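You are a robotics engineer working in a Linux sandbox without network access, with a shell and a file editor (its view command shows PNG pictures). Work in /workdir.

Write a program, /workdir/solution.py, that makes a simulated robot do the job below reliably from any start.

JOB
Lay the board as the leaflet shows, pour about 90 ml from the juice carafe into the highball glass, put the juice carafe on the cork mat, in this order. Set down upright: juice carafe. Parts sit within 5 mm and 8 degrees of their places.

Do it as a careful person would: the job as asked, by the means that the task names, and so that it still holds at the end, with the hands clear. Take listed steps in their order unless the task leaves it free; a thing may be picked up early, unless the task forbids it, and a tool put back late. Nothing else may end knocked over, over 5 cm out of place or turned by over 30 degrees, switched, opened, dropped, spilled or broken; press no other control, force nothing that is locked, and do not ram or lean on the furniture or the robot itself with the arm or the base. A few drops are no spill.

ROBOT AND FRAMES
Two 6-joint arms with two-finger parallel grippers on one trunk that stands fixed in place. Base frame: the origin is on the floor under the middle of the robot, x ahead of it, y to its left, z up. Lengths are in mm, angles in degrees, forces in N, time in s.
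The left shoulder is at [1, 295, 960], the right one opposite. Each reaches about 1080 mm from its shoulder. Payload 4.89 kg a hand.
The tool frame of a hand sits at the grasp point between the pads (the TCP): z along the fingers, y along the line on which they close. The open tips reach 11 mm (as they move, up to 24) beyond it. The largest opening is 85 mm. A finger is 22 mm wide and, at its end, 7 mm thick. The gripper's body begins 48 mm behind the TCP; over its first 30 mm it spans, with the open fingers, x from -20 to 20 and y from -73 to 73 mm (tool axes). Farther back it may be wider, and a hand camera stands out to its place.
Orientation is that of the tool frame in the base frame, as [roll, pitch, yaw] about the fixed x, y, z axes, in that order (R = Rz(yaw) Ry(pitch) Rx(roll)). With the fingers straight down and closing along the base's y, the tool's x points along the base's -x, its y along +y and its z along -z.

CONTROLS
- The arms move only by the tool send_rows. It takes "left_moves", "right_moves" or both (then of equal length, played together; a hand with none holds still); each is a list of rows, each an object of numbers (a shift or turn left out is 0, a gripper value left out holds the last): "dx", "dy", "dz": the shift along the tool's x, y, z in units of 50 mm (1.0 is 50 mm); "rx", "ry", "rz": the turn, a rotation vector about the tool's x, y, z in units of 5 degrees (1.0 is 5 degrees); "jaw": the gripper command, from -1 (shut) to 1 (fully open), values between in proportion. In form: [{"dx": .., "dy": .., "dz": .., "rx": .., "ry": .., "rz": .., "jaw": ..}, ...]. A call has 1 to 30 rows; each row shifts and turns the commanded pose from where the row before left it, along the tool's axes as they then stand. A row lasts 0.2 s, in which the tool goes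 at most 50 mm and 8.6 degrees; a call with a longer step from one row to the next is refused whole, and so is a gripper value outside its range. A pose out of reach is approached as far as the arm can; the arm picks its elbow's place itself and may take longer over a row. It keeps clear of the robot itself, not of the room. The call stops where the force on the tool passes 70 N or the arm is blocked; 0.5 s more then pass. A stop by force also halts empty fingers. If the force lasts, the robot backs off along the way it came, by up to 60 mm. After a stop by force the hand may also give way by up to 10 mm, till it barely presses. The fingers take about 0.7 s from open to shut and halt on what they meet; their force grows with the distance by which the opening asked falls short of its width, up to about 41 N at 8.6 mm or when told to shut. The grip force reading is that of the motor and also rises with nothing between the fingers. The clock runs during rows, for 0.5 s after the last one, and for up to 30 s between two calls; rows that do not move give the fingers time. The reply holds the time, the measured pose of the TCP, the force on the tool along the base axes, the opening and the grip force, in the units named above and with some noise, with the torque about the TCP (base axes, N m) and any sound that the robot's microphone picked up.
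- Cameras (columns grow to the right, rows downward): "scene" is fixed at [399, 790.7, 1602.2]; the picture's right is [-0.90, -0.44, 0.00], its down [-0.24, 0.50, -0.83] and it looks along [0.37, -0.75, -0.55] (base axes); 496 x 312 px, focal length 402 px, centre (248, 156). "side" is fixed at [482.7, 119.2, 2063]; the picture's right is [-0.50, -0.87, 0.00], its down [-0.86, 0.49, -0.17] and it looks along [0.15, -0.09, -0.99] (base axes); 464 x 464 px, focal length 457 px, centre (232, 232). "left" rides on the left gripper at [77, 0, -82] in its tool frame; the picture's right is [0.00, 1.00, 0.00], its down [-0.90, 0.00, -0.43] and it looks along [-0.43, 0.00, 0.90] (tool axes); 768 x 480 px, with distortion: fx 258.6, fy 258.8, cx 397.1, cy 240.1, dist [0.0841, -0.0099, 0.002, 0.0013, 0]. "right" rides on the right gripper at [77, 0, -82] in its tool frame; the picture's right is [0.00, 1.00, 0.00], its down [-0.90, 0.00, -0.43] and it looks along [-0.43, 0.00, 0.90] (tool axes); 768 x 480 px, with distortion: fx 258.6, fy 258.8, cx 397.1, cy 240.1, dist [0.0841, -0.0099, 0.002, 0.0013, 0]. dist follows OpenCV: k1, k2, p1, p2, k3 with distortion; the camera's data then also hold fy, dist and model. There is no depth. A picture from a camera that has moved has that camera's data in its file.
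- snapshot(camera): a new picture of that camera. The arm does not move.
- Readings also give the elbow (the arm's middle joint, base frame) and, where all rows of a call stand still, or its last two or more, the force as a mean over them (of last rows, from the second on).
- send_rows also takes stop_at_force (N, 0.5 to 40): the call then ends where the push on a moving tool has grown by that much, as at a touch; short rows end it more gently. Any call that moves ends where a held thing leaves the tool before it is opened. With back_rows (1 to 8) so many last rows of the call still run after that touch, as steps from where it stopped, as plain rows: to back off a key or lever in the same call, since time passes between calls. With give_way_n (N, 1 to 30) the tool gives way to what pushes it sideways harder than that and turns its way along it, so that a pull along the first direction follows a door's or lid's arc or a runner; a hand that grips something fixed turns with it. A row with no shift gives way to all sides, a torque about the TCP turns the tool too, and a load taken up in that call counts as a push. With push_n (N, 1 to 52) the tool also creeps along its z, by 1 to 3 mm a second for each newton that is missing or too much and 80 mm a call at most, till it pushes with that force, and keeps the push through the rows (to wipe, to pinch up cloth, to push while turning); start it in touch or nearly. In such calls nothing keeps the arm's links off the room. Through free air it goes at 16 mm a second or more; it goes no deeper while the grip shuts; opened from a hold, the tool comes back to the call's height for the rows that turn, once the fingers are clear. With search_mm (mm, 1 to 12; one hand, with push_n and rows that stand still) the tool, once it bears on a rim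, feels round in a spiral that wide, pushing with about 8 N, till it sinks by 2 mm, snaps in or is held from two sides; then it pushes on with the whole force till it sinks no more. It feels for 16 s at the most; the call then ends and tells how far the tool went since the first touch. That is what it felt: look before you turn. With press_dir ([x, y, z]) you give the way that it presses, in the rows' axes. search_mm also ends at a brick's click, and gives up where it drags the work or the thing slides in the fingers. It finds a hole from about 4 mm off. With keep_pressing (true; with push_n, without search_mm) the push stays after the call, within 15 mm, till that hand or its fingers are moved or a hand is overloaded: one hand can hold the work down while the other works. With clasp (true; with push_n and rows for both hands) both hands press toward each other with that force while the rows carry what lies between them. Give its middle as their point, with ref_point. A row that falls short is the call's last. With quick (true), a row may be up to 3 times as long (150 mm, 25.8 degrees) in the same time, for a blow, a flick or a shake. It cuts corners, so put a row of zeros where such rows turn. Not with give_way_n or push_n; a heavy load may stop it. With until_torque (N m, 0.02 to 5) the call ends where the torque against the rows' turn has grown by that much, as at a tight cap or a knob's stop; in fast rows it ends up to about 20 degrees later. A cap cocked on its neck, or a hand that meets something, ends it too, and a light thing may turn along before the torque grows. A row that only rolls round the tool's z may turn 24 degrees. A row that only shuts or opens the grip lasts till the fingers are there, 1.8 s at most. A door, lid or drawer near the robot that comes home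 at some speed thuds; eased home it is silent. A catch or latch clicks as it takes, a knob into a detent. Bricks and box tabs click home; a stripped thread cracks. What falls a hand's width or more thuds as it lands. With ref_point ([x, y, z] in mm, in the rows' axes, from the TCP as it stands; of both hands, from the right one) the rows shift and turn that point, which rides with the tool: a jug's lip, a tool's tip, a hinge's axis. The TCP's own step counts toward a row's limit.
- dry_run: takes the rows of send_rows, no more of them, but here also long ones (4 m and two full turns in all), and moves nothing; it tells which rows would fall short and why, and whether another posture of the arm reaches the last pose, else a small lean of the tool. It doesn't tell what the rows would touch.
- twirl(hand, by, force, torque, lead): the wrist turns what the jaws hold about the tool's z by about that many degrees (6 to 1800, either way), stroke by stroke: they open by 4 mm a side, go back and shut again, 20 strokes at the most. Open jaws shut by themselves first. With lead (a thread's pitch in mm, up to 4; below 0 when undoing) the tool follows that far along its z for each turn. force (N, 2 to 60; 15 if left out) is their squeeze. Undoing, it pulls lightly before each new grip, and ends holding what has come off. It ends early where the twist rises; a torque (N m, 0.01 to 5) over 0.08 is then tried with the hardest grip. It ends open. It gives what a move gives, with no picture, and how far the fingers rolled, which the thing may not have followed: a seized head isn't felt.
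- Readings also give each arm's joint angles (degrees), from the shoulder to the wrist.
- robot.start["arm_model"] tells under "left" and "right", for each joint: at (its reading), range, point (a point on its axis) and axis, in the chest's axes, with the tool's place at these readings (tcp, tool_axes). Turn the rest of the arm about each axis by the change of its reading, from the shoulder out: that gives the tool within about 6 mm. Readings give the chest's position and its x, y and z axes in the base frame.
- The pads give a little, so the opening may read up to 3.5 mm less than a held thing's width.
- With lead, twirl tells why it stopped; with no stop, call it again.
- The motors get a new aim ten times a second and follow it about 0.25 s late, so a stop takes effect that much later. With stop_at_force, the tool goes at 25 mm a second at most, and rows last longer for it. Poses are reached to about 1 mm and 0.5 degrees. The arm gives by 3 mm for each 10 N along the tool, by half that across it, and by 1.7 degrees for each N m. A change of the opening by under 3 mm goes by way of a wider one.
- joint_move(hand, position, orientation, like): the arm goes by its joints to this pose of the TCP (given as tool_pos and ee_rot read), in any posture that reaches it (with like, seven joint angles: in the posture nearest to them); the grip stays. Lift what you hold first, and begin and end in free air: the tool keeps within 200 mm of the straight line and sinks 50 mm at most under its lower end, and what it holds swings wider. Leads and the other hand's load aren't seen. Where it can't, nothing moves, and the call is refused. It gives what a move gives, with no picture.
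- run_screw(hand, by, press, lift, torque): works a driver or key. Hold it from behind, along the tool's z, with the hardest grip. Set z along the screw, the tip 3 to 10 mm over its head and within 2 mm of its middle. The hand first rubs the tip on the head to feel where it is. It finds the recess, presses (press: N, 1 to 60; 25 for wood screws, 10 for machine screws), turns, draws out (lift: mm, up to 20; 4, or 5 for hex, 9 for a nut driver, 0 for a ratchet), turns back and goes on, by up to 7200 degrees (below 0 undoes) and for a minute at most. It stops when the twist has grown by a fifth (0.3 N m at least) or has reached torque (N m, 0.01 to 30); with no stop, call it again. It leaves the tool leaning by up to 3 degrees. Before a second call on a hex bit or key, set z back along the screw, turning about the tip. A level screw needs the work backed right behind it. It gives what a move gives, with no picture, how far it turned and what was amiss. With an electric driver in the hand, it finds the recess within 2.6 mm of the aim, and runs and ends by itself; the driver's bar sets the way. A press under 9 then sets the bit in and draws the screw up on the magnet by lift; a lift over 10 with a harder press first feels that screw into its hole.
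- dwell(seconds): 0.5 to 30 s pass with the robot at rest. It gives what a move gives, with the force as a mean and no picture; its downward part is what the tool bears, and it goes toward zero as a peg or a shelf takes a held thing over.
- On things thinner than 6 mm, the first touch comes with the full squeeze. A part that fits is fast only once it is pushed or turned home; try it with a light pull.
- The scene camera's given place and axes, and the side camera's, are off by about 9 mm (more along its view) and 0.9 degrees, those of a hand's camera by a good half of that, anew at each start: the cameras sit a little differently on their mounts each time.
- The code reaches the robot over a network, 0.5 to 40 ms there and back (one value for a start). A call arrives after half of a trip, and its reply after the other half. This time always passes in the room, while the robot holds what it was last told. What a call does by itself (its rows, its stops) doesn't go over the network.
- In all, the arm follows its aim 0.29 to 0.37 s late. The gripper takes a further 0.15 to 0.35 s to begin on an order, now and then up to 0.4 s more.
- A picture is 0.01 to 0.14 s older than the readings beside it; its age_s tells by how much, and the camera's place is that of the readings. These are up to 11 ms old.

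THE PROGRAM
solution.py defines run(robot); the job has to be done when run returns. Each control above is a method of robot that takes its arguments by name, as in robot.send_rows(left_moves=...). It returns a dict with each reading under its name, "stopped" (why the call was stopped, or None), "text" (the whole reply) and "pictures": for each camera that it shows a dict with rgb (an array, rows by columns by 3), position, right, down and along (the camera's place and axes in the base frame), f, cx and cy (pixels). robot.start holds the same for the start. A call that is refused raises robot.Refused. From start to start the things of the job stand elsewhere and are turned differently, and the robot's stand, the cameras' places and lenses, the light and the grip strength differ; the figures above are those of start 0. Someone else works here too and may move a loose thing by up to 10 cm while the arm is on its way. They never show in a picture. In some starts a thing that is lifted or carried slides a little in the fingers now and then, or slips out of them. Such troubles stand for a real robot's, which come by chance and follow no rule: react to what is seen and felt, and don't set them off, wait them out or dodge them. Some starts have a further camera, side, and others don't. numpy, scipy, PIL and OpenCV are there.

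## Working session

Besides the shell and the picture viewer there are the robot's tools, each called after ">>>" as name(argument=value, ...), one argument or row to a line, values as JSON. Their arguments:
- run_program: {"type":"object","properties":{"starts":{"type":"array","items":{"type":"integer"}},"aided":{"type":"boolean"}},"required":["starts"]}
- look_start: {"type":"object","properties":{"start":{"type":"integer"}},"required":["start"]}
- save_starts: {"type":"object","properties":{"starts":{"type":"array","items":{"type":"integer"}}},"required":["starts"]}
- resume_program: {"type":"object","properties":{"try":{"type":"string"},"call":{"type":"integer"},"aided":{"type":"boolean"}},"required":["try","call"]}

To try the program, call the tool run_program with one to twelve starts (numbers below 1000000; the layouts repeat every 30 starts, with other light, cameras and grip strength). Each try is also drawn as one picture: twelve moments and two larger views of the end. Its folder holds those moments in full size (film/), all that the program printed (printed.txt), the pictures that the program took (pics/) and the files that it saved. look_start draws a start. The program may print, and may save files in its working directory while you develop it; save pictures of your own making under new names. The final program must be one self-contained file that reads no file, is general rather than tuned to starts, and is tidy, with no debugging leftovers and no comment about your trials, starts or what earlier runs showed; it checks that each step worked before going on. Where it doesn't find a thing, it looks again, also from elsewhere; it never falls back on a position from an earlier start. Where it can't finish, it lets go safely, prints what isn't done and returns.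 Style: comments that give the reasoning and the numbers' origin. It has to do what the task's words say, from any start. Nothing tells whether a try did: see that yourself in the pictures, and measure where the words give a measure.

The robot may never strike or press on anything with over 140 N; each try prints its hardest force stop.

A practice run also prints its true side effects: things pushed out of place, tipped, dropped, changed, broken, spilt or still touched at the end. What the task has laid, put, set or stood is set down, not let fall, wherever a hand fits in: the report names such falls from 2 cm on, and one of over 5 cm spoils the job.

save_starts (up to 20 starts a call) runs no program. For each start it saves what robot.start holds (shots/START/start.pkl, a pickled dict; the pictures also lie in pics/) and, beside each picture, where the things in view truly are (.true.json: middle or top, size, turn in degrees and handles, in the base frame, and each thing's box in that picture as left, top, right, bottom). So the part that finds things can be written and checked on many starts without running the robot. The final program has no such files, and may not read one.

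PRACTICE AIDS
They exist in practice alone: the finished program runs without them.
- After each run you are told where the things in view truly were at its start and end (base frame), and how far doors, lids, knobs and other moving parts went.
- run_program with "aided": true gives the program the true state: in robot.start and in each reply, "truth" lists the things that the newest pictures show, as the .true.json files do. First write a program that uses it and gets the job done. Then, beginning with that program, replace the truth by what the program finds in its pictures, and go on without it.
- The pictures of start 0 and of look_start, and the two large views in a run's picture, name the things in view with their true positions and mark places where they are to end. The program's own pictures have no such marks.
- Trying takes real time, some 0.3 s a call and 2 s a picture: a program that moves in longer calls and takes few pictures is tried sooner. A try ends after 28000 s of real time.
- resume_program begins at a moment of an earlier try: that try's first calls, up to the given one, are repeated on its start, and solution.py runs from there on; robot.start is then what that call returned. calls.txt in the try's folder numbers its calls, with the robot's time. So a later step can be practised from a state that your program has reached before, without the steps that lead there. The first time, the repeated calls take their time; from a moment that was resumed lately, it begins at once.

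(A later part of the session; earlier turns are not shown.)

```bash
cd /workdir; ls; ls dev dev/parts; wc -l dev/parts/*
```

```text
dev
pics
runs
shots
solution.py
start0
v
dev:
base0.py
e1.py
fake.py
leaf.py
lib.py
logtail.py
m6.pkl
mont.py
parts
showlog.py
t_find.py
t_plan.py
t_survey.py
truth.py
vis0.py

dev/parts:
1_geometry.py
2_things.py
3_cameras.py
4_finding.py
5_motion.py
6_eyes.py
7_planning.py
8_job.py
  215 dev/parts/1_geometry.py
   86 dev/parts/2_things.py
  276 dev/parts/3_cameras.py
  296 dev/parts/4_finding.py
  234 dev/parts/5_motion.py
  141 dev/parts/6_eyes.py
  140 dev/parts/7_planning.py
  326 dev/parts/8_job.py
 1714 total
```

```bash
cd /workdir; cat dev/parts/1_geometry.py dev/parts/2_things.py
```

```text
"""Lay the serving board as the leaflet shows, pour 90 ml of juice, put the carafe on the mat.

The leaflet's steps: the highball glass into the larger recess, four ice cubes into the glass,
the orange wedge onto the rim (pointing at the board's nearer end), the almond ramekin into the
smaller recess, the straw into the groove.

The hand cameras are calibrated on the veins of the marble, and every thing is found by fitting
its known shape to their pictures. Each grip is chosen among many for reach and clearance, the
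thing and its place are looked at again just before they are touched, and each step is checked.
Lengths are in mm, angles in degrees, forces in N; a pose is a 4 x 4 matrix in the base frame.
"""
from collections import namedtuple
from functools import cached_property, lru_cache
from itertools import combinations, product

import cv2
import numpy as np
from scipy.optimize import least_squares, minimize
from scipy.spatial import ConvexHull
from scipy.spatial.transform import Rotation

HANDS = ("left", "right")
UP = np.array([0.0, 0.0, 1.0])
CUBES, POUR_ML = 4, 90.0

# The furniture and the things, as measured in calibrated close-ups and by touch.
COUNTER = 945.0                  # height of the counter's top
WORK_RADIUS = 580.0              # the counter is searched this far around the board
BOARD = (240.0, 130.0, 22.0)
SEAT = 15.0                      # floors of the recesses and the groove, over the counter
GLASS_SEAT, GLASS_SEAT_R = (-50.0, 16.0), 31.4      # in the board's frame
RAMEKIN_SEAT, RAMEKIN_SEAT_R = (62.0, 16.0), 27.8
GROOVE, GROOVE_SIZE = (0.0, -46.0), (187.0, 12.0)
MAT = (100.0, 100.0, 5.0)
PAN, PAN_FLOOR = (150.0, 150.0, 26.0), 4.0
REST = (120.0, 28.0, 21.0)
STRAW_LENGTH, STRAW_R, STRAW_ON_REST = 180.0, 4.0, 20.0
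CUBE = 28.0
WEDGE = (58.0, 23.0, 31.0)       # along its straight edge, across the peel, edge to peel
WEDGE_LYING = 69.0               # its roll when it lies on a cut face
NOTCH = 17.5                     # how deep a rim goes into the wedge
SPOUT = 36.0                     # the carafe's lip, from its axis
CARAFE_BORE = 27.0               # its inner radius
LEAFLET, LEAFLET_LEAN = (420.0, 306.0), 30.0
ROUND = {                        # outer radius and height of what is round
    "glass": (29.5, 145.0), "carafe": (29.0, 145.0), "ramekin": (26.0, 34.0),
    "cup": (27.0, 40.0), "tumbler": (44.5, 115.0),
}


class Failed(Exception):
    """A step did not work; the message says what was seen or felt."""


# ---------------------------------------------------------------- poses

def shift(x=0.0, y=0.0, z=0.0):
    pose = np.eye(4)
    pose[:3, 3] = x, y, z
    return pose


def spin(vector):
    """The turn about a rotation vector."""
    pose = np.eye(4)
    pose[:3, :3] = cv2.Rodrigues(np.radians(np.asarray(vector, float)))[0]
    return pose


def turn(axis, angle):
    return spin(angle * np.eye(3)["xyz".index(axis)])


def placed(x, y, z, yaw=0.0):
    return shift(x, y, z) @ turn("z", yaw)


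def raised(pose, height):
    return shift(z=height) @ pose


def apply(pose, points):
    return np.asarray(points, float) @ pose[:3, :3].T + pose[:3, 3]


def between(a, b):
    """Pose b in the frame of pose a."""
    return np.linalg.inv(a) @ b


def turn_of(pose):
    return Rotation.from_matrix(pose[:3, :3]).as_rotvec(degrees=True)


def yaw_of(pose):
    return np.degrees(np.arctan2(pose[1, 0], pose[0, 0]))


def wrapped(angle, period=360.0):
    return (angle + period / 2) % period - period / 2


def length(vectors):
    return np.linalg.norm(vectors, axis=-1)


def apart(a, b):
    """Level distance between two poses."""
    return length(a[:2, 3] - b[:2, 3])


def sin(angle):
    return np.sin(np.radians(angle))


def cos(angle):
    return np.cos(np.radians(angle))


DOWN = np.diag([-1.0, 1.0, -1.0, 1.0])      # fingers down, closing along y, camera toward -x


def leaning(lean, yaw):
    """The tool turned by yaw, its fingers then swung toward the level vector lean."""
    return spin([lean[1], -lean[0], 0.0]) @ turn("z", yaw) @ DOWN


def lean_and_yaw(pose):
    level = pose[:2, 2]
    lean = level / max(length(level), 1e-9) * np.degrees(np.arctan2(length(level), -pose[2, 2]))
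    return lean, yaw_of(spin([-lean[1], lean[0], 0.0]) @ pose @ DOWN)


# ---------------------------------------------------------------- the robot's shape

# From robot.start["arm_model"], turned back to all joints at zero.
UPPER_ARM, FOREARM, WRIST_SIDE, WRIST_LINK, TOOL_LENGTH = 425.0, 392.0, 134.0, 100.0, 242.0
# The joints' ranges, cut where the arm nears a stretched elbow or a straight wrist.
JOINT_LOW = np.array([-120.0, -50.0, 7.0, -60.0, 18.0, -171.0])
JOINT_HIGH = np.array([120.0, 100.0, 152.0, 200.0, 162.0, 171.0])
REACH = 1040.0                   # on the counter, from the first joint's axis
WIDE_OPEN = 85.0
PAD_HALF = 11.0


def solve_arm(base, poses):
    """Joint angles (elbow up) for tool poses, and balls (x, y, z, radius) that cover the links.

    A pose beyond reach comes out with the elbow at 0, which is out of range."""
    side = np.sign(base[1])
    wrist = poses[:, :3, 3] - TOOL_LENGTH * poses[:, :3, 2] - base
    out = np.sqrt(np.maximum(wrist[:, 0] ** 2 + wrist[:, 1] ** 2 - WRIST_SIDE ** 2, 1.0))
    heading = np.arctan2(wrist[:, 1], wrist[:, 0]) + np.arctan2(side * WRIST_SIDE, out)
    ahead = np.stack([np.cos(heading), np.sin(heading), 0 * out], 1)
    left = np.cross(UP, ahead)
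    in_plane = np.stack([ahead, left, UP + 0 * left], 1) @ poses[:, :3, :3]
    x, z = in_plane[:, :, 0].T, in_plane[:, :, 2].T
    bend = np.arccos(np.clip(-side * z[1], -1, 1))
    pitch = np.arctan2(-z[0], -z[2])
    c, s = np.cos(pitch), np.sin(pitch)
    roll = np.arctan2(np.cos(bend) * (s * x[0] + c * x[2]) - side * np.sin(bend) * x[1],
                      s * x[2] - c * x[0])
    far, high = out - WRIST_LINK * c, wrist[:, 2] + WRIST_LINK * s
    elbow = np.arccos(np.clip((far ** 2 + high ** 2 - UPPER_ARM ** 2 - FOREARM ** 2)
                              / (2 * UPPER_ARM * FOREARM), -1, 1))
    shoulder = np.arctan2(far, high) - np.arctan2(FOREARM * np.sin(elbow),
                                                  UPPER_ARM + FOREARM * np.cos(elbow))
    joints = np.degrees(np.stack([-side * heading, shoulder, elbow,
                                  shoulder + elbow - pitch, bend, roll], 1))

    def point(forward, inward, up):
        return base + forward[:, None] * ahead - side * inward * left + up[:, None] * UP

    ef, eh = UPPER_ARM * np.sin(shoulder), UPPER_ARM * np.cos(shoulder)
    balls = [(point(k * ef, 138, k * eh), 62) for k in (0.6, 0.8, 1.0)]
    balls += [(point(ef + k * (far - ef), 7, eh + k * (high - eh)), 62 if k < 0.3 else 46)
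              for k in np.linspace(0, 1, 9)]
    balls += [(point(far, inward, high), 48) for inward in (-15, 50, 95, WRIST_SIDE)]
    balls += [(point(far + k * c, WRIST_SIDE, high - k * s), 48) for k in (-20, 50)]
    return joints, np.stack([np.c_[p, np.full(len(p), r)] for p, r in balls], 1)


def in_range(joints):
    return np.all((joints > JOINT_LOW) & (joints < JOINT_HIGH), -1)


def tip_reach(opening):
    """How far the fingertips stand beyond the TCP: they swing on links 57 mm long."""
    return np.sqrt(57.15 ** 2 - (opening / 2 - 5.5) ** 2) - 32.55


@lru_cache(maxsize=None)
def hand_balls(opening):
    """Balls (x, y, z, radius) in the tool frame: bare points on the fingers, coarser behind."""
    tip, pad = tip_reach(opening), opening / 2
    finger = [(x, pad + y, tip - z, 0) for x, y, z in
              product((-PAD_HALF, -4, 4, PAD_HALF), (0, 7.5), (0,))]
    finger += [(x, pad + y, tip - z, 0) for x, y, z in
               product((-PAD_HALF, PAD_HALF), (0, 7.5), (9, 18, 27, 36))]
    finger += [(x, pad + 14, tip - z, 0) for x, z in product((-7, 0, 7), (5, 15, 25, 35))]
    for x in (-8, 8):
        finger.append((x, pad + 12, tip - 48, 11))
        finger += [(x, pad + 21 + k * (40 - 0.85 * pad - 5), tip - 52 - k * (tip + 24), 13)
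                   for k in (0, 0.33, 0.67, 1)]
    finger += [(0, 20, -68, 20), (0, 35, -90, 22)]
    body = [(0, 0, -68, 20), (82, 0, -96, 23), (55, 0, -112, 12), (-36, 0, -98, 25)]
    body += [(0, 0, -z, 43) for z in (120, 150, 180, 210, 240, 265)]
    return np.vstack([finger, np.array(finger) * [1, -1, 1, 1], body])


def carried(poses, balls):
    """Balls given in the tool frame, at each of the poses."""
    centres = balls[:, :3] @ poses[:, :3, :3].transpose(0, 2, 1) + poses[:, None, :3, 3]
    return np.concatenate([centres, np.broadcast_to(balls[:, 3:], centres.shape[:2] + (1,))], 2)



# ---------------------------------------------------------------- the things' shapes
# A thing's frame sits under its middle, x along its length (the carafe's: toward the spout).
# The straw's sits at its centre, the wedge's on its straight edge with z toward the peel,
# and the leaflet's under its front edge with x pointing to its back.

def ring(radius, z, count=48, centre=(0.0, 0.0)):
    around = np.arange(count) * 360.0 / count
    return np.c_[radius * cos(around) + centre[0], radius * sin(around) + centre[1], z + 0 * around]


def corners(size):
    return np.array(list(product((-0.5, 0.5), (-0.5, 0.5), (0.0, 1.0)))) * size


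def block(size, frame=np.eye(4)):
    """A function that gives the distance from a box standing on the frame's origin."""
    into, half = np.linalg.inv(frame @ shift(z=size[2] / 2)), np.array(size) / 2
    return lambda points: length(np.maximum(np.abs(apply(into, points)) - half, 0))


def tube(radius, height, wall=2.0):
    """A function that gives the distance from an upright tube."""
    return lambda points: np.hypot(
        np.maximum(np.abs(length(points[..., :2]) - radius + wall / 2) - wall / 2, 0),
        np.maximum(points[..., 2] - height, 0))


BLOCKS = {                       # what is made of boxes: the size and the frame of each
    "board": [(BOARD, shift())], "mat": [(MAT, shift())], "cube": [([CUBE] * 3, shift())],
    "rest": [((*REST[:2], 8.0), shift())] + [((12.0, *REST[1:]), shift(x)) for x in (-50, 50)],
    "pan": [((5.0, *PAN[1:]), turn("z", a) @ shift(PAN[0] / 2 - 2.5)) for a in range(0, 360, 90)],
    "leaflet": [((60.0, *LEAFLET), turn("y", LEAFLET_LEAN) @ shift(30.0)),
                ((130.0, LEAFLET[0], 110.0), shift(130.0))],
}
PARTS = {                        # the convex pieces of each thing, as points on their surface
    "wedge": [np.array([(WEDGE[0] / 2 * cos(a), WEDGE[2] * sin(a) * cos(b), WEDGE[2] * sin(a) * sin(b))
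                        for a in range(0, 181, 12)
                        for b in np.linspace(WEDGE_LYING, 180 - WEDGE_LYING, 4)])],
    "straw": [np.vstack([ring(STRAW_R, x, 6)[:, ::-1]
                         for x in np.linspace(-0.5, 0.5, 11) * STRAW_LENGTH])],
    **{kind: [np.vstack([ring(radius, z, 16) for z in np.linspace(0, height, 2 + int(height // 30))])]
       for kind, (radius, height) in ROUND.items()},
    **{kind: [apply(frame, corners(size)) for size, frame in boxes] for kind, boxes in BLOCKS.items()},
}
SURFACE = {kind: np.vstack(parts) for kind, parts in PARTS.items()}
FACES = {kind: [np.unique(ConvexHull(part).equations.round(4), axis=0) for part in parts]
         for kind, parts in PARTS.items()}
SOLIDS = {
    "wedge": [block(WEDGE)],
    "straw": [block((STRAW_LENGTH, 2 * STRAW_R, 2 * STRAW_R), shift(z=-STRAW_R))],
    **{kind: [tube(*size)] for kind, size in ROUND.items()},
    **{kind: [block(*box) for box in boxes] for kind, boxes in BLOCKS.items()},
}


class Thing:
    """A thing as last seen; while it is held, in_hand is its pose in the tool frame."""

    def __init__(self, kind, pose, in_hand=None):
        self.kind, self.pose, self.in_hand = kind, pose, in_hand

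    def surface(self):
        return apply(self.pose, SURFACE[self.kind])

    def local(self, points):
        return apply(np.linalg.inv(self.pose), points)

    def distance(self, points):
        return np.min([solid(self.local(points)) for solid in SOLIDS[self.kind]], 0)

    def hides(self, points, eye, beyond=0.0):
        """Whether it is in the line from the eye to each point, or within that much beyond."""
        eye, hidden = self.local(eye), np.zeros(len(points), bool)
        far = length(self.local(points) - eye)
        ways = (self.local(points) - eye) / far[:, None]
        for part, faces in zip(PARTS[self.kind], FACES[self.kind]):
            middle = part.mean(0) - eye
            close = middle @ middle - (ways @ middle) ** 2 < (length(part - part.mean(0)).max() + 4) ** 2
            closing = ways[close] @ faces[:, :3].T + 1e-9
            at = (2.0 - faces[:, :3] @ eye - faces[:, 3]) / closing      # each face, 2 mm farther out
            enters = np.where(closing < 0, at, 0).max(1)
            leaves = np.where(closing > 0, at, np.inf).min(1)
            hidden[close] |= enters < np.minimum(leaves, far[close] + beyond)
        return hidden
```

```bash
cd /workdir; cat dev/parts/3_cameras.py dev/parts/4_finding.py
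```

```text
# ---------------------------------------------------------------- cameras

# Ranges of brightness, red over green and green over blue (see View.tones), sampled on the things.
COLOURS = {
    "wood": ((-1.7, -0.35), (0.09, 0.48), (-0.08, 0.26)),
    "cork": ((-0.95, -0.15), (0.18, 0.34), (0.26, 0.44)),
    "juice": ((-3.0, 0.0), (0.36, 9.0), (-0.3, 0.17)),
    "peel": ((-2.2, 0.2), (0.33, 1.2), (0.52, 9.0)),
    "almond": ((-2.2, -0.6), (0.3, 0.6), (0.18, 0.52)),
    "copper": ((-0.5, 0.6), (0.09, 0.32), (0.1, 0.36)),
    "china": ((-0.35, 0.4), (-0.08, 0.08), (-0.1, 0.08)),
    "steel": ((-2.0, -0.3), (-0.12, 0.16), (-0.15, 0.18)),
}


def blur(image, sigma):
    return cv2.GaussianBlur(np.asarray(image, np.float32), (0, 0), sigma)


def disc(radius):
    return cv2.getStructuringElement(cv2.MORPH_ELLIPSE, (2 * radius + 1, 2 * radius + 1))


def sample(image, pixels):
    """The image at pixels of any shape; zero outside it."""
    flat = pixels.reshape(-1, pixels.shape[-2], 2).astype(np.float32)
    values = cv2.remap(image, flat, None, cv2.INTER_LINEAR)
    return values.reshape(pixels.shape[:-1] + image.shape[2:])


def level_grid(low, high, z, step):
    """Points of a level plane, x along the first axis."""
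    x, y = np.meshgrid(*[np.arange(a, b + step, step) for a, b in zip(low, high)], indexing="ij")
    return np.stack([x, y, z + 0 * x], -1)


def edge_field(tones):
    """Edges as vectors at twice their angle, so that either side may be the darker one.

    Each is scaled by the strongest edge near it: faint glass counts as much as dark wood."""
    across, down = [cv2.Scharr(blur(tones, 0.6), cv2.CV_32F, *way) / 32 for way in ((1, 0), (0, 1))]
    xx, yy, xy = [blur(np.einsum("ijk,ijk->ij", a, b), 0.7)
                  for a, b in ((across, across), (down, down), (across, down))]
    floor = 3 * np.median(xx + yy) + 0.012 ** 2         # the grain, and the marble's clouds
    return np.dstack([yy - xx, -2 * xy]) / (cv2.dilate(xx + yy, disc(2)) + floor)[..., None]


def stated_pose(picture):
    pose = shift(*picture["position"])
    axes = np.c_[picture["right"], picture["down"], picture["along"]]
    pose[:3, :3] = Rotation.from_matrix(axes).as_matrix()
    return pose


class Camera:
    """A lens, the error of its stated place, and the colour in which it shows the marble."""

    def __init__(self, picture, tool=None):
        self.shape = picture["rgb"].shape[:2]
        self.focal = np.array([picture["f"], picture.get("fy", picture["f"])])
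        self.centre = np.array([picture["cx"], picture["cy"]]) - 0.5    # stated from pixel corners
        self.warp = np.array(picture.get("dist", np.zeros(5)), float)
        self.on_tool = None if tool is None else between(tool, stated_pose(picture))
        self.error = np.zeros(6)
        self.balance([picture["rgb"]])

    def balance(self, pictures):
        """The marble is the brightest large surface; the very brightest pixels mirror lamps."""
        logs = np.log(np.concatenate([rgb[::4, ::4].reshape(-1, 3) for rgb in pictures]) + 8.0)
        order = np.argsort(logs.sum(1))
        self.white = np.median(logs[order[int(0.65 * len(order)):int(0.92 * len(order))]], 0)

    def mount(self):
        return shift(*self.error[:3]) @ spin(self.error[3:])

    def pixels(self, points):
        """Project points given in the camera's frame, by OpenCV's lens model."""
        x, y = np.moveaxis(points[..., :2] / np.maximum(points[..., 2:], 1.0), -1, 0).clip(-4, 4)
        k1, k2, p1, p2, _ = self.warp
        r = np.minimum(x * x + y * y, 4.0)
        gain = 1 + k1 * r + k2 * r * r + 2 * p1 * y + 2 * p2 * x
        return np.stack([x * gain + p2 * r, y * gain + p1 * r], -1) * self.focal + self.centre

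    def rays(self, pixels):
        flat = ((pixels - self.centre) / self.focal).reshape(-1, 1, 2)
        ideal = cv2.undistortPointsIter(flat, np.eye(3), self.warp, None, None, (3, 20, 1e-7))
        return np.c_[ideal[:, 0], np.ones(len(flat))].reshape(pixels.shape[:-1] + (3,))

    def cover(self, points, margin=0):
        """The pixels covered by the convex hull of points in the camera's frame."""
        mask = np.zeros(self.shape, np.uint8)
        ahead = points[points[:, 2] > 5]
        if len(ahead) > 2:
            hull = cv2.convexHull(np.round(self.pixels(ahead)).astype(np.int32))
            cv2.polylines(cv2.fillConvexPoly(mask, hull, 1), [hull], True, 1, 2 * margin + 1)
        return mask > 0

    def past_fingers(self, opening, load=None):
        """1 for the pixels that neither the gripper nor its load hides."""
        if self.on_tool is None:
            return np.ones(self.shape, np.float32)
        eye = self.on_tool @ self.mount()
        coarse = np.dstack(np.meshgrid(*[np.arange(1.5, n, 4) for n in self.shape[::-1]]))
        rays = self.rays(coarse) @ eye[:3, :3].T
        tip, pad = tip_reach(opening), opening / 2
        hidden = np.zeros(coarse.shape[:2], bool)
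        for x in (-12, -6, 0, 6, 12):       # slices through finger, linkage and body
            hit = eye[:3, 3] + rays * ((x - eye[0, 3]) / np.minimum(rays[..., :1], -1e-3))
            out, back = np.abs(hit[..., 1]) - pad, tip - hit[..., 2]
            hidden |= (back > 3) & (out > -1) & (out < 14)
            hidden |= ((back > 37) & (out > (40 - back) * pad / 45)
                       & (out < 33 + (back - 43) * max(32 - pad, 0) / 38))
            hidden |= (back > tip + 46) & (out < 20)
        free = cv2.resize(np.float32(~hidden), self.shape[::-1]) > 0.99
        if load is not None:
            free &= ~self.cover(apply(np.linalg.inv(eye), load), 8)
        return cv2.erode(np.float32(free), disc(2), borderValue=0)


class View:
    """One picture, with the maps that are drawn from it."""

    def __init__(self, camera, picture, tool=None, opening=WIDE_OPEN, load=None):
        self.camera, self.rgb = camera, picture["rgb"]
        # A hand camera's stated place strays by some 2 mm from the tool's measured pose.
        self.stated = stated_pose(picture) if tool is None else tool @ camera.on_tool
        self.grip = opening, load and apply(load.in_hand, SURFACE[load.kind])

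    def pose(self):
        return self.stated @ self.camera.mount()

    def eye(self):
        return self.pose()[:3, 3]

    def local(self, points):
        return apply(np.linalg.inv(self.pose()), points)

    def pixels(self, points):
        return self.camera.pixels(self.local(points))

    def at(self, image, points):
        return sample(image, self.pixels(points))

    def grain(self, points):
        """Millimetres of a level surface to the pixel."""
        away = self.eye() - points
        return length(away) ** 2 / np.maximum(away[..., 2], 1.0) / self.camera.focal[0]

    @cached_property
    def free(self):
        return self.camera.past_fingers(*self.grip)

    @cached_property
    def tones(self):
        """Brightness, red over green, and green over blue, as logarithms, the marble's being 0."""
        red, green, blue = cv2.split(np.float32(np.log(self.rgb + 8.0) - self.camera.white))
        return (red + green + blue) / 3, blur(red - green, 0.8), blur(green - blue, 0.8)

    @cached_property
    def marble(self):
        bright, red, _ = self.tones
        return np.float32((bright > -0.55) & (np.abs(red) < 0.13)) * self.free

    @cached_property
    def edges(self):
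        return edge_field(np.dstack(self.tones))

    @cached_property
    def colours(self):
        tones = np.dstack(self.tones)
        maps = {name: cv2.inRange(tones, *zip(*ranges)) for name, ranges in COLOURS.items()}
        maps["fruit"] = 255 * np.uint8(tones[..., 1] + tones[..., 2] > 0.58)     # peel, pith or pulp
        # Ice shows only by thin dark lines, where its edges mirror the dark room.
        bright = blur(self.tones[0], 0.6)
        ground = cv2.morphologyEx(bright, cv2.MORPH_CLOSE, disc(3))
        maps["streaks"] = np.uint8(np.clip((ground - bright - 0.035) / 0.12, 0, 1) * (ground > -0.9) * 255)
        return maps

    def shows(self, points, things, beyond=0.0):
        """Which of the points neither the gripper nor one of the things hides."""
        shown = self.at(self.free, points) > 0.99
        for thing in things:
            shown[shown] = ~thing.hides(points[shown], self.eye(), beyond)
        return shown

    def forget(self):
        """Drop the maps, after the camera has been calibrated."""
        self.__dict__ = {key: vars(self)[key] for key in ("camera", "rgb", "grip", "stated")}


def veins(view, plane):
    """The marble's fine pattern as the view shows it on the plane, and where that is valid."""
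    plain = cv2.erode(view.marble * (view.rgb.max(2) < 245), disc(3))
    bright, valid = cv2.split(view.at(np.dstack([view.tones[0], plain]), plane))
    valid = np.float32((valid > 0.99) & (view.grain(plane) < 3.0))
    fine, wide = [blur(bright * valid, s) / (blur(valid, s) + 1e-4) for s in (1.5, 4.0)]
    detail = (fine - wide) * valid
    return np.tanh((detail - blur(detail, 5.0)) / 0.01) * valid, valid


def vein_matches(views, plane, reach, half=24):
    """Patches of marble found again in a second view: both views, both rays, and a weight."""
    for (a, (pattern_a, valid_a)), (b, (pattern_b, valid_b)) in combinations(
            [(k, veins(view, plane)) for k, view in enumerate(views)], 2):
        shared = cv2.blur(valid_a * valid_b, (2 * half + 1, 2 * half + 1))
        wide = half + reach
        for i, j in np.argwhere(shared[wide:-wide:32, wide:-wide:32] > 0.97) * 32 + wide:
            alike = cv2.matchTemplate(pattern_b[i - wide:i + wide + 1, j - wide:j + wide + 1],
                                      pattern_a[i - half:i + half + 1, j - half:j + half + 1],
                                      cv2.TM_CCOEFF_NORMED)
            u, v = np.unravel_index(alike.argmax(), alike.shape)
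            if alike[u, v] < 0.55 or min(u, v) == 0 or max(u, v) == 2 * reach:
                continue
            # A quadric through the peak gives its place between pixels, and how well it is pinned.
            peak = alike[u - 1:u + 2, v - 1:v + 2].astype(float)
            slope = np.array([peak[2, 1] - peak[0, 1], peak[1, 2] - peak[1, 0]]) / 2
            twist = (peak[0, 2] + peak[2, 0] - peak[0, 0] - peak[2, 2]) / 4
            bend = np.array([[3 * peak[1, 1] - peak[:, 1].sum(), twist],
                             [twist, 3 * peak[1, 1] - peak[1].sum()]])
            if np.linalg.eigvalsh(bend)[0] > 0.01:
                there = plane[i + u - reach, j + v - reach] + [*np.linalg.solve(bend, slope), 0]
                yield (a, b, views[a].local(plane[i, j]), views[b].local(there),
                       np.linalg.cholesky(bend / (0.3 * (1.1 - peak[1, 1]))).T)


def calibrate(views, area):
    """Find how the hand cameras truly sit: only then do all views agree on the marble's veins."""
    cameras = list(dict.fromkeys(view.camera for view in views))
    plane = level_grid(area.min(0)[:2], area.max(0)[:2], COUNTER, 1.0)
    likely = np.tile([4.0, 4.0, 4.0, 0.5, 0.5, 0.5], len(cameras))      # the stated errors

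    def misfit(errors):
        for camera, error in zip(cameras, errors.reshape(-1, 6)):
            camera.error = error.copy()
        poses = np.array([view.pose() for view in views])
        hits = []
        for index, rays in ((first, rays_first), (second, rays_second)):
            eyes, ways = poses[index, :3, 3], np.einsum("nij,nj->ni", poses[index, :3, :3], rays)
            hits.append(eyes[:, :2] + ways[:, :2] * (COUNTER - eyes[:, 2:]) / ways[:, 2:])
        return np.r_[np.einsum("nij,nj->ni", weights, hits[0] - hits[1]).ravel(),
                     0.1 * errors / likely]

    errors = np.concatenate([camera.error for camera in cameras])
    for reach in (20, 4):
        matches = list(vein_matches(views, plane, reach))
        if len(matches) < 40:
            return np.inf
        first, second, rays_first, rays_second, weights = map(np.array, zip(*matches))
        for loss in ("soft_l1", "cauchy"):
            errors = least_squares(misfit, errors, loss=loss, f_scale=0.4).x
        left_over = np.median(np.abs(misfit(errors)))
        for view in views:
            view.forget()
    return left_over


def work_area(views):
    """Points of the counter around the board, from the uncalibrated pictures of the start."""
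    plane = level_grid((0, -1300), (1300, 1300), COUNTER, 10.0)
    seen, marble, wood = 0.1, 0.0, 0.0
    for view in views:
        bright, red, yellow = view.tones
        brown = (np.abs(bright + 0.85) < 0.45) & (np.abs(red - 0.28) < 0.2) & (yellow < red + 0.03)
        maps = view.at(np.dstack([view.free, view.marble, brown * view.free]), plane)
        seen, marble, wood = seen + maps[..., 0], marble + maps[..., 1], wood + maps[..., 2]
    # The board is a brown patch 130 mm wide with marble all round it.
    around = (blur(marble, 14) - blur(marble, 7) / 4) / (blur(seen, 14) - blur(seen, 7) / 4)
    score = blur(wood / (seen + 0.5), 4) * around ** 2
    board = plane[np.unravel_index(score.argmax(), score.shape)]
    near = length(plane - board) < WORK_RADIUS
    slab = cv2.morphologyEx(np.uint8((marble / seen > 0.45) & near), cv2.MORPH_OPEN, disc(3))
    hull = cv2.convexHull(cv2.findNonZero(slab | (length(plane - board) < 250)))
    inside = (cv2.fillConvexPoly(slab, hull, 1) > 0) & near
    return plane[::4, ::4][inside[::4, ::4]]


# ---------------------------------------------------------------- finding things in pictures
# A thing is known by its marks: (feature, points in its frame, weight). The feature is a colour,
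# or "edge", whose points come in pairs: the ends of short pieces of line.

Sighting = namedtuple("Sighting", "score seen pose")


def line(a, b, piece=6.0):
    points = np.linspace(a, b, max(int(length(np.subtract(a, b)) / piece), 1) + 1)
    return np.stack([points[:-1], points[1:]], 1)


def loop(points):
    return np.stack([points, np.roll(points, -1, 0)], 1)


def sides(size, z, corner=0.0, piece=6.0):
    """The straight parts of a level rectangle with rounded corners."""
    x, y = size[0] / 2, size[1] / 2
    return np.vstack([line((corner - x, k * y, z), (x - corner, k * y, z), piece) for k in (-1, 1)]
                     + [line((k * x, corner - y, z), (k * x, y - corner, z), piece) for k in (-1, 1)])


def patch(half_x, half_y, z, step):
    return level_grid((-half_x, -half_y), (half_x, half_y), z, step).reshape(-1, 3)


def rim(kind, inset):
    points = ring(ROUND[kind][0] - inset, ROUND[kind][1], 60)
    if kind == "carafe":        # the spout rises from the circle over some 30 degrees a side
        off = np.abs(np.degrees(np.arctan2(points[:, 1], points[:, 0])))
        points[:, :2] *= 1 + np.interp(off, (0, 10, 20, 30, 40), (8.2, 5.9, 2.7, 1, 0))[:, None] / 28
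    return loop(points)


def on_leaflet(a, b):
    """A line on the sheet, between points given across it and up its slope."""
    return apply(turn("y", LEAFLET_LEAN), line((0, *a), (0, *b), 14.0))


MARKS = {
    "board": [("edge", sides(BOARD, BOARD[2], 14.0), 1.0),
              ("edge", np.vstack([loop(ring(GLASS_SEAT_R, BOARD[2], 40, GLASS_SEAT)),
                                  loop(ring(RAMEKIN_SEAT_R, BOARD[2], 36, RAMEKIN_SEAT)),
                                  sides(GROOVE_SIZE, BOARD[2]) + (*GROOVE, 0)]), 1.0),
              ("wood", patch(105, 45, BOARD[2], 30), 0.5)],
    "mat": [("edge", sides(MAT, MAT[2], 3.0), 1.0), ("cork", patch(40, 40, MAT[2], 20), 0.7)],
    "glass": [("edge", np.vstack([rim("glass", 0), rim("glass", 3)]), 1.0),
              ("juice", ring(9, 24, 8), 0.3), ("juice", ring(9, 85, 8), -0.2)],
    "carafe": [("edge", np.vstack([rim("carafe", 0), rim("carafe", 3)]), 1.0),
               ("juice", ring(16, 85, 8), 0.3)],
    "tumbler": [("edge", rim("tumbler", 0), 1.0)],
    "ramekin": [("edge", rim("ramekin", 3), 1.0), ("china", ring(24.7, 34, 24), 0.3),
                ("almond", ring(8, 22, 12), 0.5)],
    "cup": [("edge", np.vstack([rim("cup", 0), rim("cup", 2)]), 1.0), ("steel", ring(20, 40, 16), 0.1)],
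    "pan": [("edge", sides(np.subtract(PAN, 3), PAN[2], 12.0), 1.0),
            ("wood", patch(60, 60, PAN[2], 30), -0.5)],
    "straw": [("edge", sides((STRAW_LENGTH, 2 * STRAW_R), 0.0)[:-2], 1.0),
              ("edge", sides((STRAW_LENGTH, 4.0), 0.0, piece=1.0)[-8:], 0.3),
              ("copper", patch(88, 0, 0.0, 4), 0.5), ("copper", ring(88, 0.0, 2), 0.15),
              ("copper", ring(92, 0.0, 2), -0.15)],
    "rest": [("edge", sides(REST, 4.0), 1.0), ("wood", patch(54, 9, 6.0, 6), 1.0)],
    "leaflet": [("edge", on_leaflet((-205, 0), (205, 0)), 1.0),
                ("edge", on_leaflet((-200, 143), (200, 143)), 1.0),
                ("wood", on_leaflet((-190, 64), (-110, 64))[:, 0], 1.0),
                ("edge", np.vstack([on_leaflet((y, 10), (y, 200)) for y in (-210, -101, 0, 101, 210)]), 2.0)],
    # These two look different from each side; their marks here serve only to come upon them.
    "wedge": [("peel", ring(5, 20, 6), 1.0)],
    "cube": [("streaks", patch(12, 12, 17.0, 3), 1.0), ("streaks", ring(30, 17.0), -1.5)],
}
SYMMETRY = {"board": 360, "mat": 90, "pan": 90, "straw": 180, "rest": 180, "leaflet": 360,
            "carafe": 360, "wedge": 360, "cube": 90}       # the others look alike at any turn
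SEE_THROUGH = {"cube": 200.0}     # things this far behind the ice would be taken for its lines


def cube_marks(eye):
    """Through each face show the cube's far edges, drawn nearer by refraction (index 1.5)."""
    half, lines = CUBE / 2, []
    for axis, sign in product(range(3), (-1, 1)):
        normal, first, second = sign * np.roll(np.eye(3), -axis, 0)
        middle = half * (UP + normal)
        ray = (middle - eye) / length(middle - eye)
        facing = -ray @ normal
        if facing > 0.12:
            first, second = [way if way @ ray > 0 else -way for way in (first, second)]
            u, v = [half - 1 - 21 * (ray @ way) / np.sqrt(1.25 + facing ** 2) for way in (first, second)]
            corner = middle + u * first + v * second
            lines += [line(corner, corner - (10 + v) * second, 2.0),
                      line(corner, corner - (10 + u) * first, 2.0)]
    lines = np.vstack(lines)
    return [("edge", lines, 1.0), ("streaks", lines.mean(1), 1.0)]


def wedge_marks(eye):
    """The wedge's outline as seen from the eye, with fruit inside it and none outside."""
    points = SURFACE["wedge"]
    ray = (points.mean(0) - eye) / length(points.mean(0) - eye)
    first = np.cross(ray, (0.36, 0.48, 0.8))
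    flat = (points - eye) @ np.c_[first, np.cross(ray, first)] / ((points - eye) @ ray)[:, None]
    hull = points[cv2.convexHull(np.float32(flat), returnPoints=False).ravel()]
    lines = np.vstack([line(a, b, 3.0) for a, b in loop(hull)])
    outward = np.cross(lines[:, 1] - lines[:, 0], ray)
    outward *= 2.0 / length(outward)[:, None]
    return [("edge", lines, 1.0), ("fruit", lines.mean(1) - outward, 1.0),
            ("fruit", lines.mean(1) + outward, -1.0)]


def marks_of(kind, eye):
    """The marks as they show from an eye, which is given in the thing's frame."""
    if kind == "straw":         # it is round: its outline always faces the eye
        facing = turn("x", np.degrees(np.arctan2(-eye[1], eye[2])))
        return [(feature, apply(facing, points), weight) for feature, points, weight in MARKS[kind]]
    return cube_marks(eye) if kind == "cube" else wedge_marks(eye) if kind == "wedge" else MARKS[kind]


def sample_blurred(image, pixels, sigma):
    low = np.clip(pixels.reshape(-1, 2).min(0) - 3 * sigma, 0, np.subtract(image.shape[1::-1], 2)).astype(int)
    high = np.maximum(pixels.reshape(-1, 2).max(0) + 3 * sigma, low).astype(int) + 2
    part = np.float32(image[low[1]:high[1], low[0]:high[0]])
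    return sample(blur(part, sigma) if sigma > 0.4 else part, pixels - low)


def on_level(kind):
    """The moves of a thing that stays level; a unit of each shifts its outline by about 1 mm."""
    turning = 57.3 / length(SURFACE[kind][:, :2]).max() * {"carafe": 3}.get(kind, kind in SYMMETRY)
    return lambda pose, by: shift(*pose[:3, 3] + (*by[:2], 0)) @ turn("z", by[2] * turning) @ shift(*-pose[:3, 3]) @ pose


def agreement(kind, pose, views, others, moved, offsets, softness):
    """How well the marks show (about 1 at best) for each offset from the pose, and how much
    of the thing the best view sees."""
    nudged = [moved(pose, unit) for unit in np.eye(3)]
    sums, counts, seen = {}, {}, 0.0
    for view in views:
        distance = length(view.eye() - apply(pose, SURFACE[kind].mean(0)))
        sigma = softness * view.camera.focal[0] / distance
        marks = marks_of(kind, apply(np.linalg.inv(pose), view.eye()))
        middles = [points.mean(1) if feature == "edge" else points for feature, points, _ in marks]
        shown = view.shows(apply(pose, np.vstack(middles)), others, SEE_THROUGH.get(kind, 0.0))
        shown = np.split(shown, np.cumsum([len(points) for points in middles]))
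        seen = max(seen, shown[0].mean())
        for k, (feature, points, _) in enumerate(marks):
            if not shown[k].any():
                continue
            here, *there = view.pixels(np.array([apply(p, middles[k][shown[k]]) for p in (pose, *nudged)]))
            pixels = here + np.tensordot(offsets, np.array(there) - here, 1)
            if feature == "edge":
                way = np.diff(view.pixels(apply(pose, points[shown[k]])), axis=1)[:, 0] @ (1, 1j)
                way = (way / np.maximum(abs(way), 1e-6)) ** 2
                values = (sample_blurred(view.edges, pixels, sigma) * np.c_[way.real, way.imag]).sum(2)
            else:
                values = sample_blurred(view.colours[feature], pixels, sigma) / 255
            trust = (300 / distance) ** 2 / len(points)
            sums[k] = sums.get(k, 0) + trust * values.sum(1)
            counts[k] = counts.get(k, 0.25) + trust * shown[k].sum()
    weights = [weight for _, _, weight in marks]
    total = sum((weights[k] * sums[k] / counts[k] for k in sums), np.zeros(len(offsets)))
    return total / sum(w for w in weights if w > 0), seen


def fit(kind, pose, views, others=(), steps=(2.0, 0.8, 0.25), moved=None):
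    """Shift and turn the pose, by ever finer steps, to where the marks agree best."""
    moved = moved or on_level(kind)
    grid = np.array(list(product(range(-3, 4), repeat=3)), float)
    views = [view for view in views if view.at(view.free, apply(pose, SURFACE[kind])).any()]
    if not views:
        return Sighting(0.0, 0.0, pose)
    for step in steps:
        scores, seen = agreement(kind, pose, views, others, moved, grid * step, 0.6 * step)
        best = (scores - 1e-4 * length(grid)).argmax()
        pose = moved(pose, grid[best] * step)
    return Sighting(scores[best], seen, pose)


def plan_of(feature, plane, views, others, beyond):
    """A feature as the views together show it on a level plane."""
    total, count = 0.0, 0.15
    for view in views:
        pixels = np.float32(view.pixels(plane))
        if feature == "edge":
            values = sample(blur(view.edges, 1.2), pixels).view(np.complex64)[..., 0]
            way = np.sqrt(values)
            along_x, along_y = np.gradient(pixels.view(np.complex64)[..., 0])
            way = (way * along_y.conj()).imag - 1j * (way * along_x.conj()).imag
            values = abs(values) * (way / (abs(way) + 1e-9)) ** 2
        else:
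            values = sample(blur(view.colours[feature], 1.2), pixels) / 255
        coarse = plane[::2, ::2]
        trust = view.shows(coarse, others, beyond) * np.minimum(350 / length(coarse - view.eye()), 1) ** 2
        trust = cv2.erode(np.kron(trust, np.ones((2, 2)))[:len(plane), :plane.shape[1]], disc(1))
        total, count = total + trust * values, count + trust
    return total / count


def guesses(kind, area, z, views, others, count):
    """The likeliest poses in the area for a thing at height z, by its level marks."""
    marks = [mark for mark in MARKS[kind] if np.ptp(mark[1][..., 2]) < 1]
    size = max(length(points[..., :2]).max() for _, points, _ in marks)
    step = max(3.0, size / 30)
    plane = level_grid(area.min(0)[:2] - size, area.max(0)[:2] + size, z, step)
    plans = {key: plan_of(key[0], plane + key[1] * UP, views, others, SEE_THROUGH.get(kind, 0.0))
             for key in {(feature, points.flat[2]) for feature, points, _ in marks}}
    half = int(size / step) + 2
    best, best_yaw = np.full(plane.shape[:2], -np.inf), np.zeros(plane.shape[:2])
    for yaw in np.arange(0, SYMMETRY.get(kind, 1) if marks[0][0] == "edge" else 1, 110 * step / size):
        score = 0.0
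        for feature, points, weight in marks:
            flat = apply(turn("z", yaw), points) @ (1, 1j, 0)
            values = np.ones(len(flat))
            if feature == "edge":
                flat, values = flat.mean(1), np.exp(2j * np.angle(flat[:, 1] - flat[:, 0]))
            stencil = np.zeros((2 * half + 1,) * 2, complex)
            cells = np.round([flat.real / step, flat.imag / step]).astype(int) + half
            np.add.at(stencil, tuple(cells), values * weight / len(values))
            for part in (np.real, np.imag) if feature == "edge" else (np.real,):
                score = score + cv2.filter2D(np.float32(part(plans[feature, points.flat[2]])), -1,
                                             np.float32(part(stencil)), borderType=cv2.BORDER_CONSTANT)
        best_yaw[score > best] = yaw
        best = np.maximum(best, score)
    outline = ConvexHull(area[:, :2]).equations
    best[(plane[..., :2] @ outline[:, :2].T + outline[:, 2]).max(2) > 10] = -np.inf
    poses = []
    for _ in range(count):
        cell = np.unravel_index(best.argmax(), best.shape)
        poses.append(placed(*plane[cell], best_yaw[cell]))
        best[length(plane - plane[cell]) < 26] = -np.inf
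    return poses


def ground(point, things):
    """The height of whatever a small thing would lie on at this point."""
    for thing in things:
        size, top = {"pan": (PAN, PAN_FLOOR), "board": (BOARD, BOARD[2]),
                     "mat": (MAT, MAT[2])}.get(thing.kind, ((0, 0), 0))
        if np.all(np.abs(apply(np.linalg.inv(thing.pose), point)[:2]) < np.array(size[:2]) / 2):
            return COUNTER + top
    return COUNTER


def on_rim(vessel, yaw):
    """The wedge with its notch on a vessel's rim, on the side given by yaw."""
    radius, height = ROUND[vessel.kind]
    return placed(*vessel.pose[:3, 3], yaw) @ shift(radius - 1.5, 0, height - NOTCH)


def ways_to_lie(kind, guess, things):
    """The poses that a guess stands for: what its level marks cannot tell apart."""
    x, y, _ = spot = guess[:3, 3]
    z = ground(spot, things)
    if kind == "cube":
        return [placed(x, y, z, yaw) for yaw in (0, 30, 60)]
    if kind == "wedge":
        lying = turn("x", -WEDGE_LYING) @ shift(z=-20)
        return ([placed(x, y, z, yaw) for yaw in range(0, 180, 30)]
                + [shift(z=20 * cos(WEDGE_LYING)) @ placed(x, y, z, yaw) @ lying for yaw in range(0, 360, 30)]
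                + [on_rim(thing, np.angle((spot - thing.pose[:3, 3]) @ (1, 1j, 0), True))
                   for thing in things if thing.kind in ("cup", "glass") and apart(guess, thing.pose) < 50])
    if kind == "straw":
        return [placed(x, y, height, yaw_of(guess)) for height in (z + STRAW_R, COUNTER + STRAW_ON_REST)]
    if kind in ("glass", "ramekin", "carafe"):
        return [placed(x, y, height, yaw_of(guess)) for height in {z, min(z, COUNTER + SEAT)}]
    return [guess, guess @ turn("z", 180)] if kind == "board" else [guess]


def best_first(sightings):
    return sorted(sightings, key=lambda sighting: -sighting.score)


def find(kind, area, views, others):
    """The best sightings of a kind of thing in the area, the best first."""
    # On the counter, on the board or the rest, and for the wedge up on the glass.
    heights = {"straw": (STRAW_R, STRAW_ON_REST), "glass": (0, SEAT + 3), "ramekin": (0, SEAT + 3),
               "wedge": (0, SEAT + ROUND["glass"][1] - NOTCH)}.get(kind, (0,))
    count = {"cube": 16, "wedge": 2, "cup": 6, "rest": 6}.get(kind, 3)
    sightings = []
    for guess in [g for z in heights for g in guesses(kind, area, COUNTER + z, views, others, count)]:
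        rough = best_first(fit(kind, pose, views, others, (2.5,)) for pose in ways_to_lie(kind, guess, others))
        sightings += best_first(fit(kind, s.pose, views, others) for s in rough[:1 + len(rough) // 3])[:1]
    if kind in ("cup", "rest"):     # the ramekin's rim and the board's edge look much like these
        sightings = [s for s in sightings if ground(s.pose[:3, 3], others) == COUNTER
                     and all(apart(s.pose, t.pose) > 40 for t in others if t.kind in ROUND)]
    return best_first(sightings)


def juice_level(carafe, view):
    """Height of the juice in the upright carafe: where its far wall stops showing red."""
    heights = np.arange(20.0, 130.0, 0.25)
    away = np.angle((carafe[:3, 3] - view.eye()) @ (1, 1j, 0), True)
    wall = apply(placed(*carafe[:3, 3], away - 30), ring(CARAFE_BORE, 0.0, 120)[:21])
    points = wall + heights[:, None, None] * UP
    shown = view.shows(points, ())
    red = (np.minimum(view.at(view.tones[1], points), 0.9) * shown).sum(1) / (shown.sum(1) + 1e-6)
    drop = (red[:-8] - red[8:]) * (shown[:-8] & shown[8:]).any(1)       # over 2 mm
    return heights[drop.argmax() + 4] if drop.max() > 0.12 else None
```

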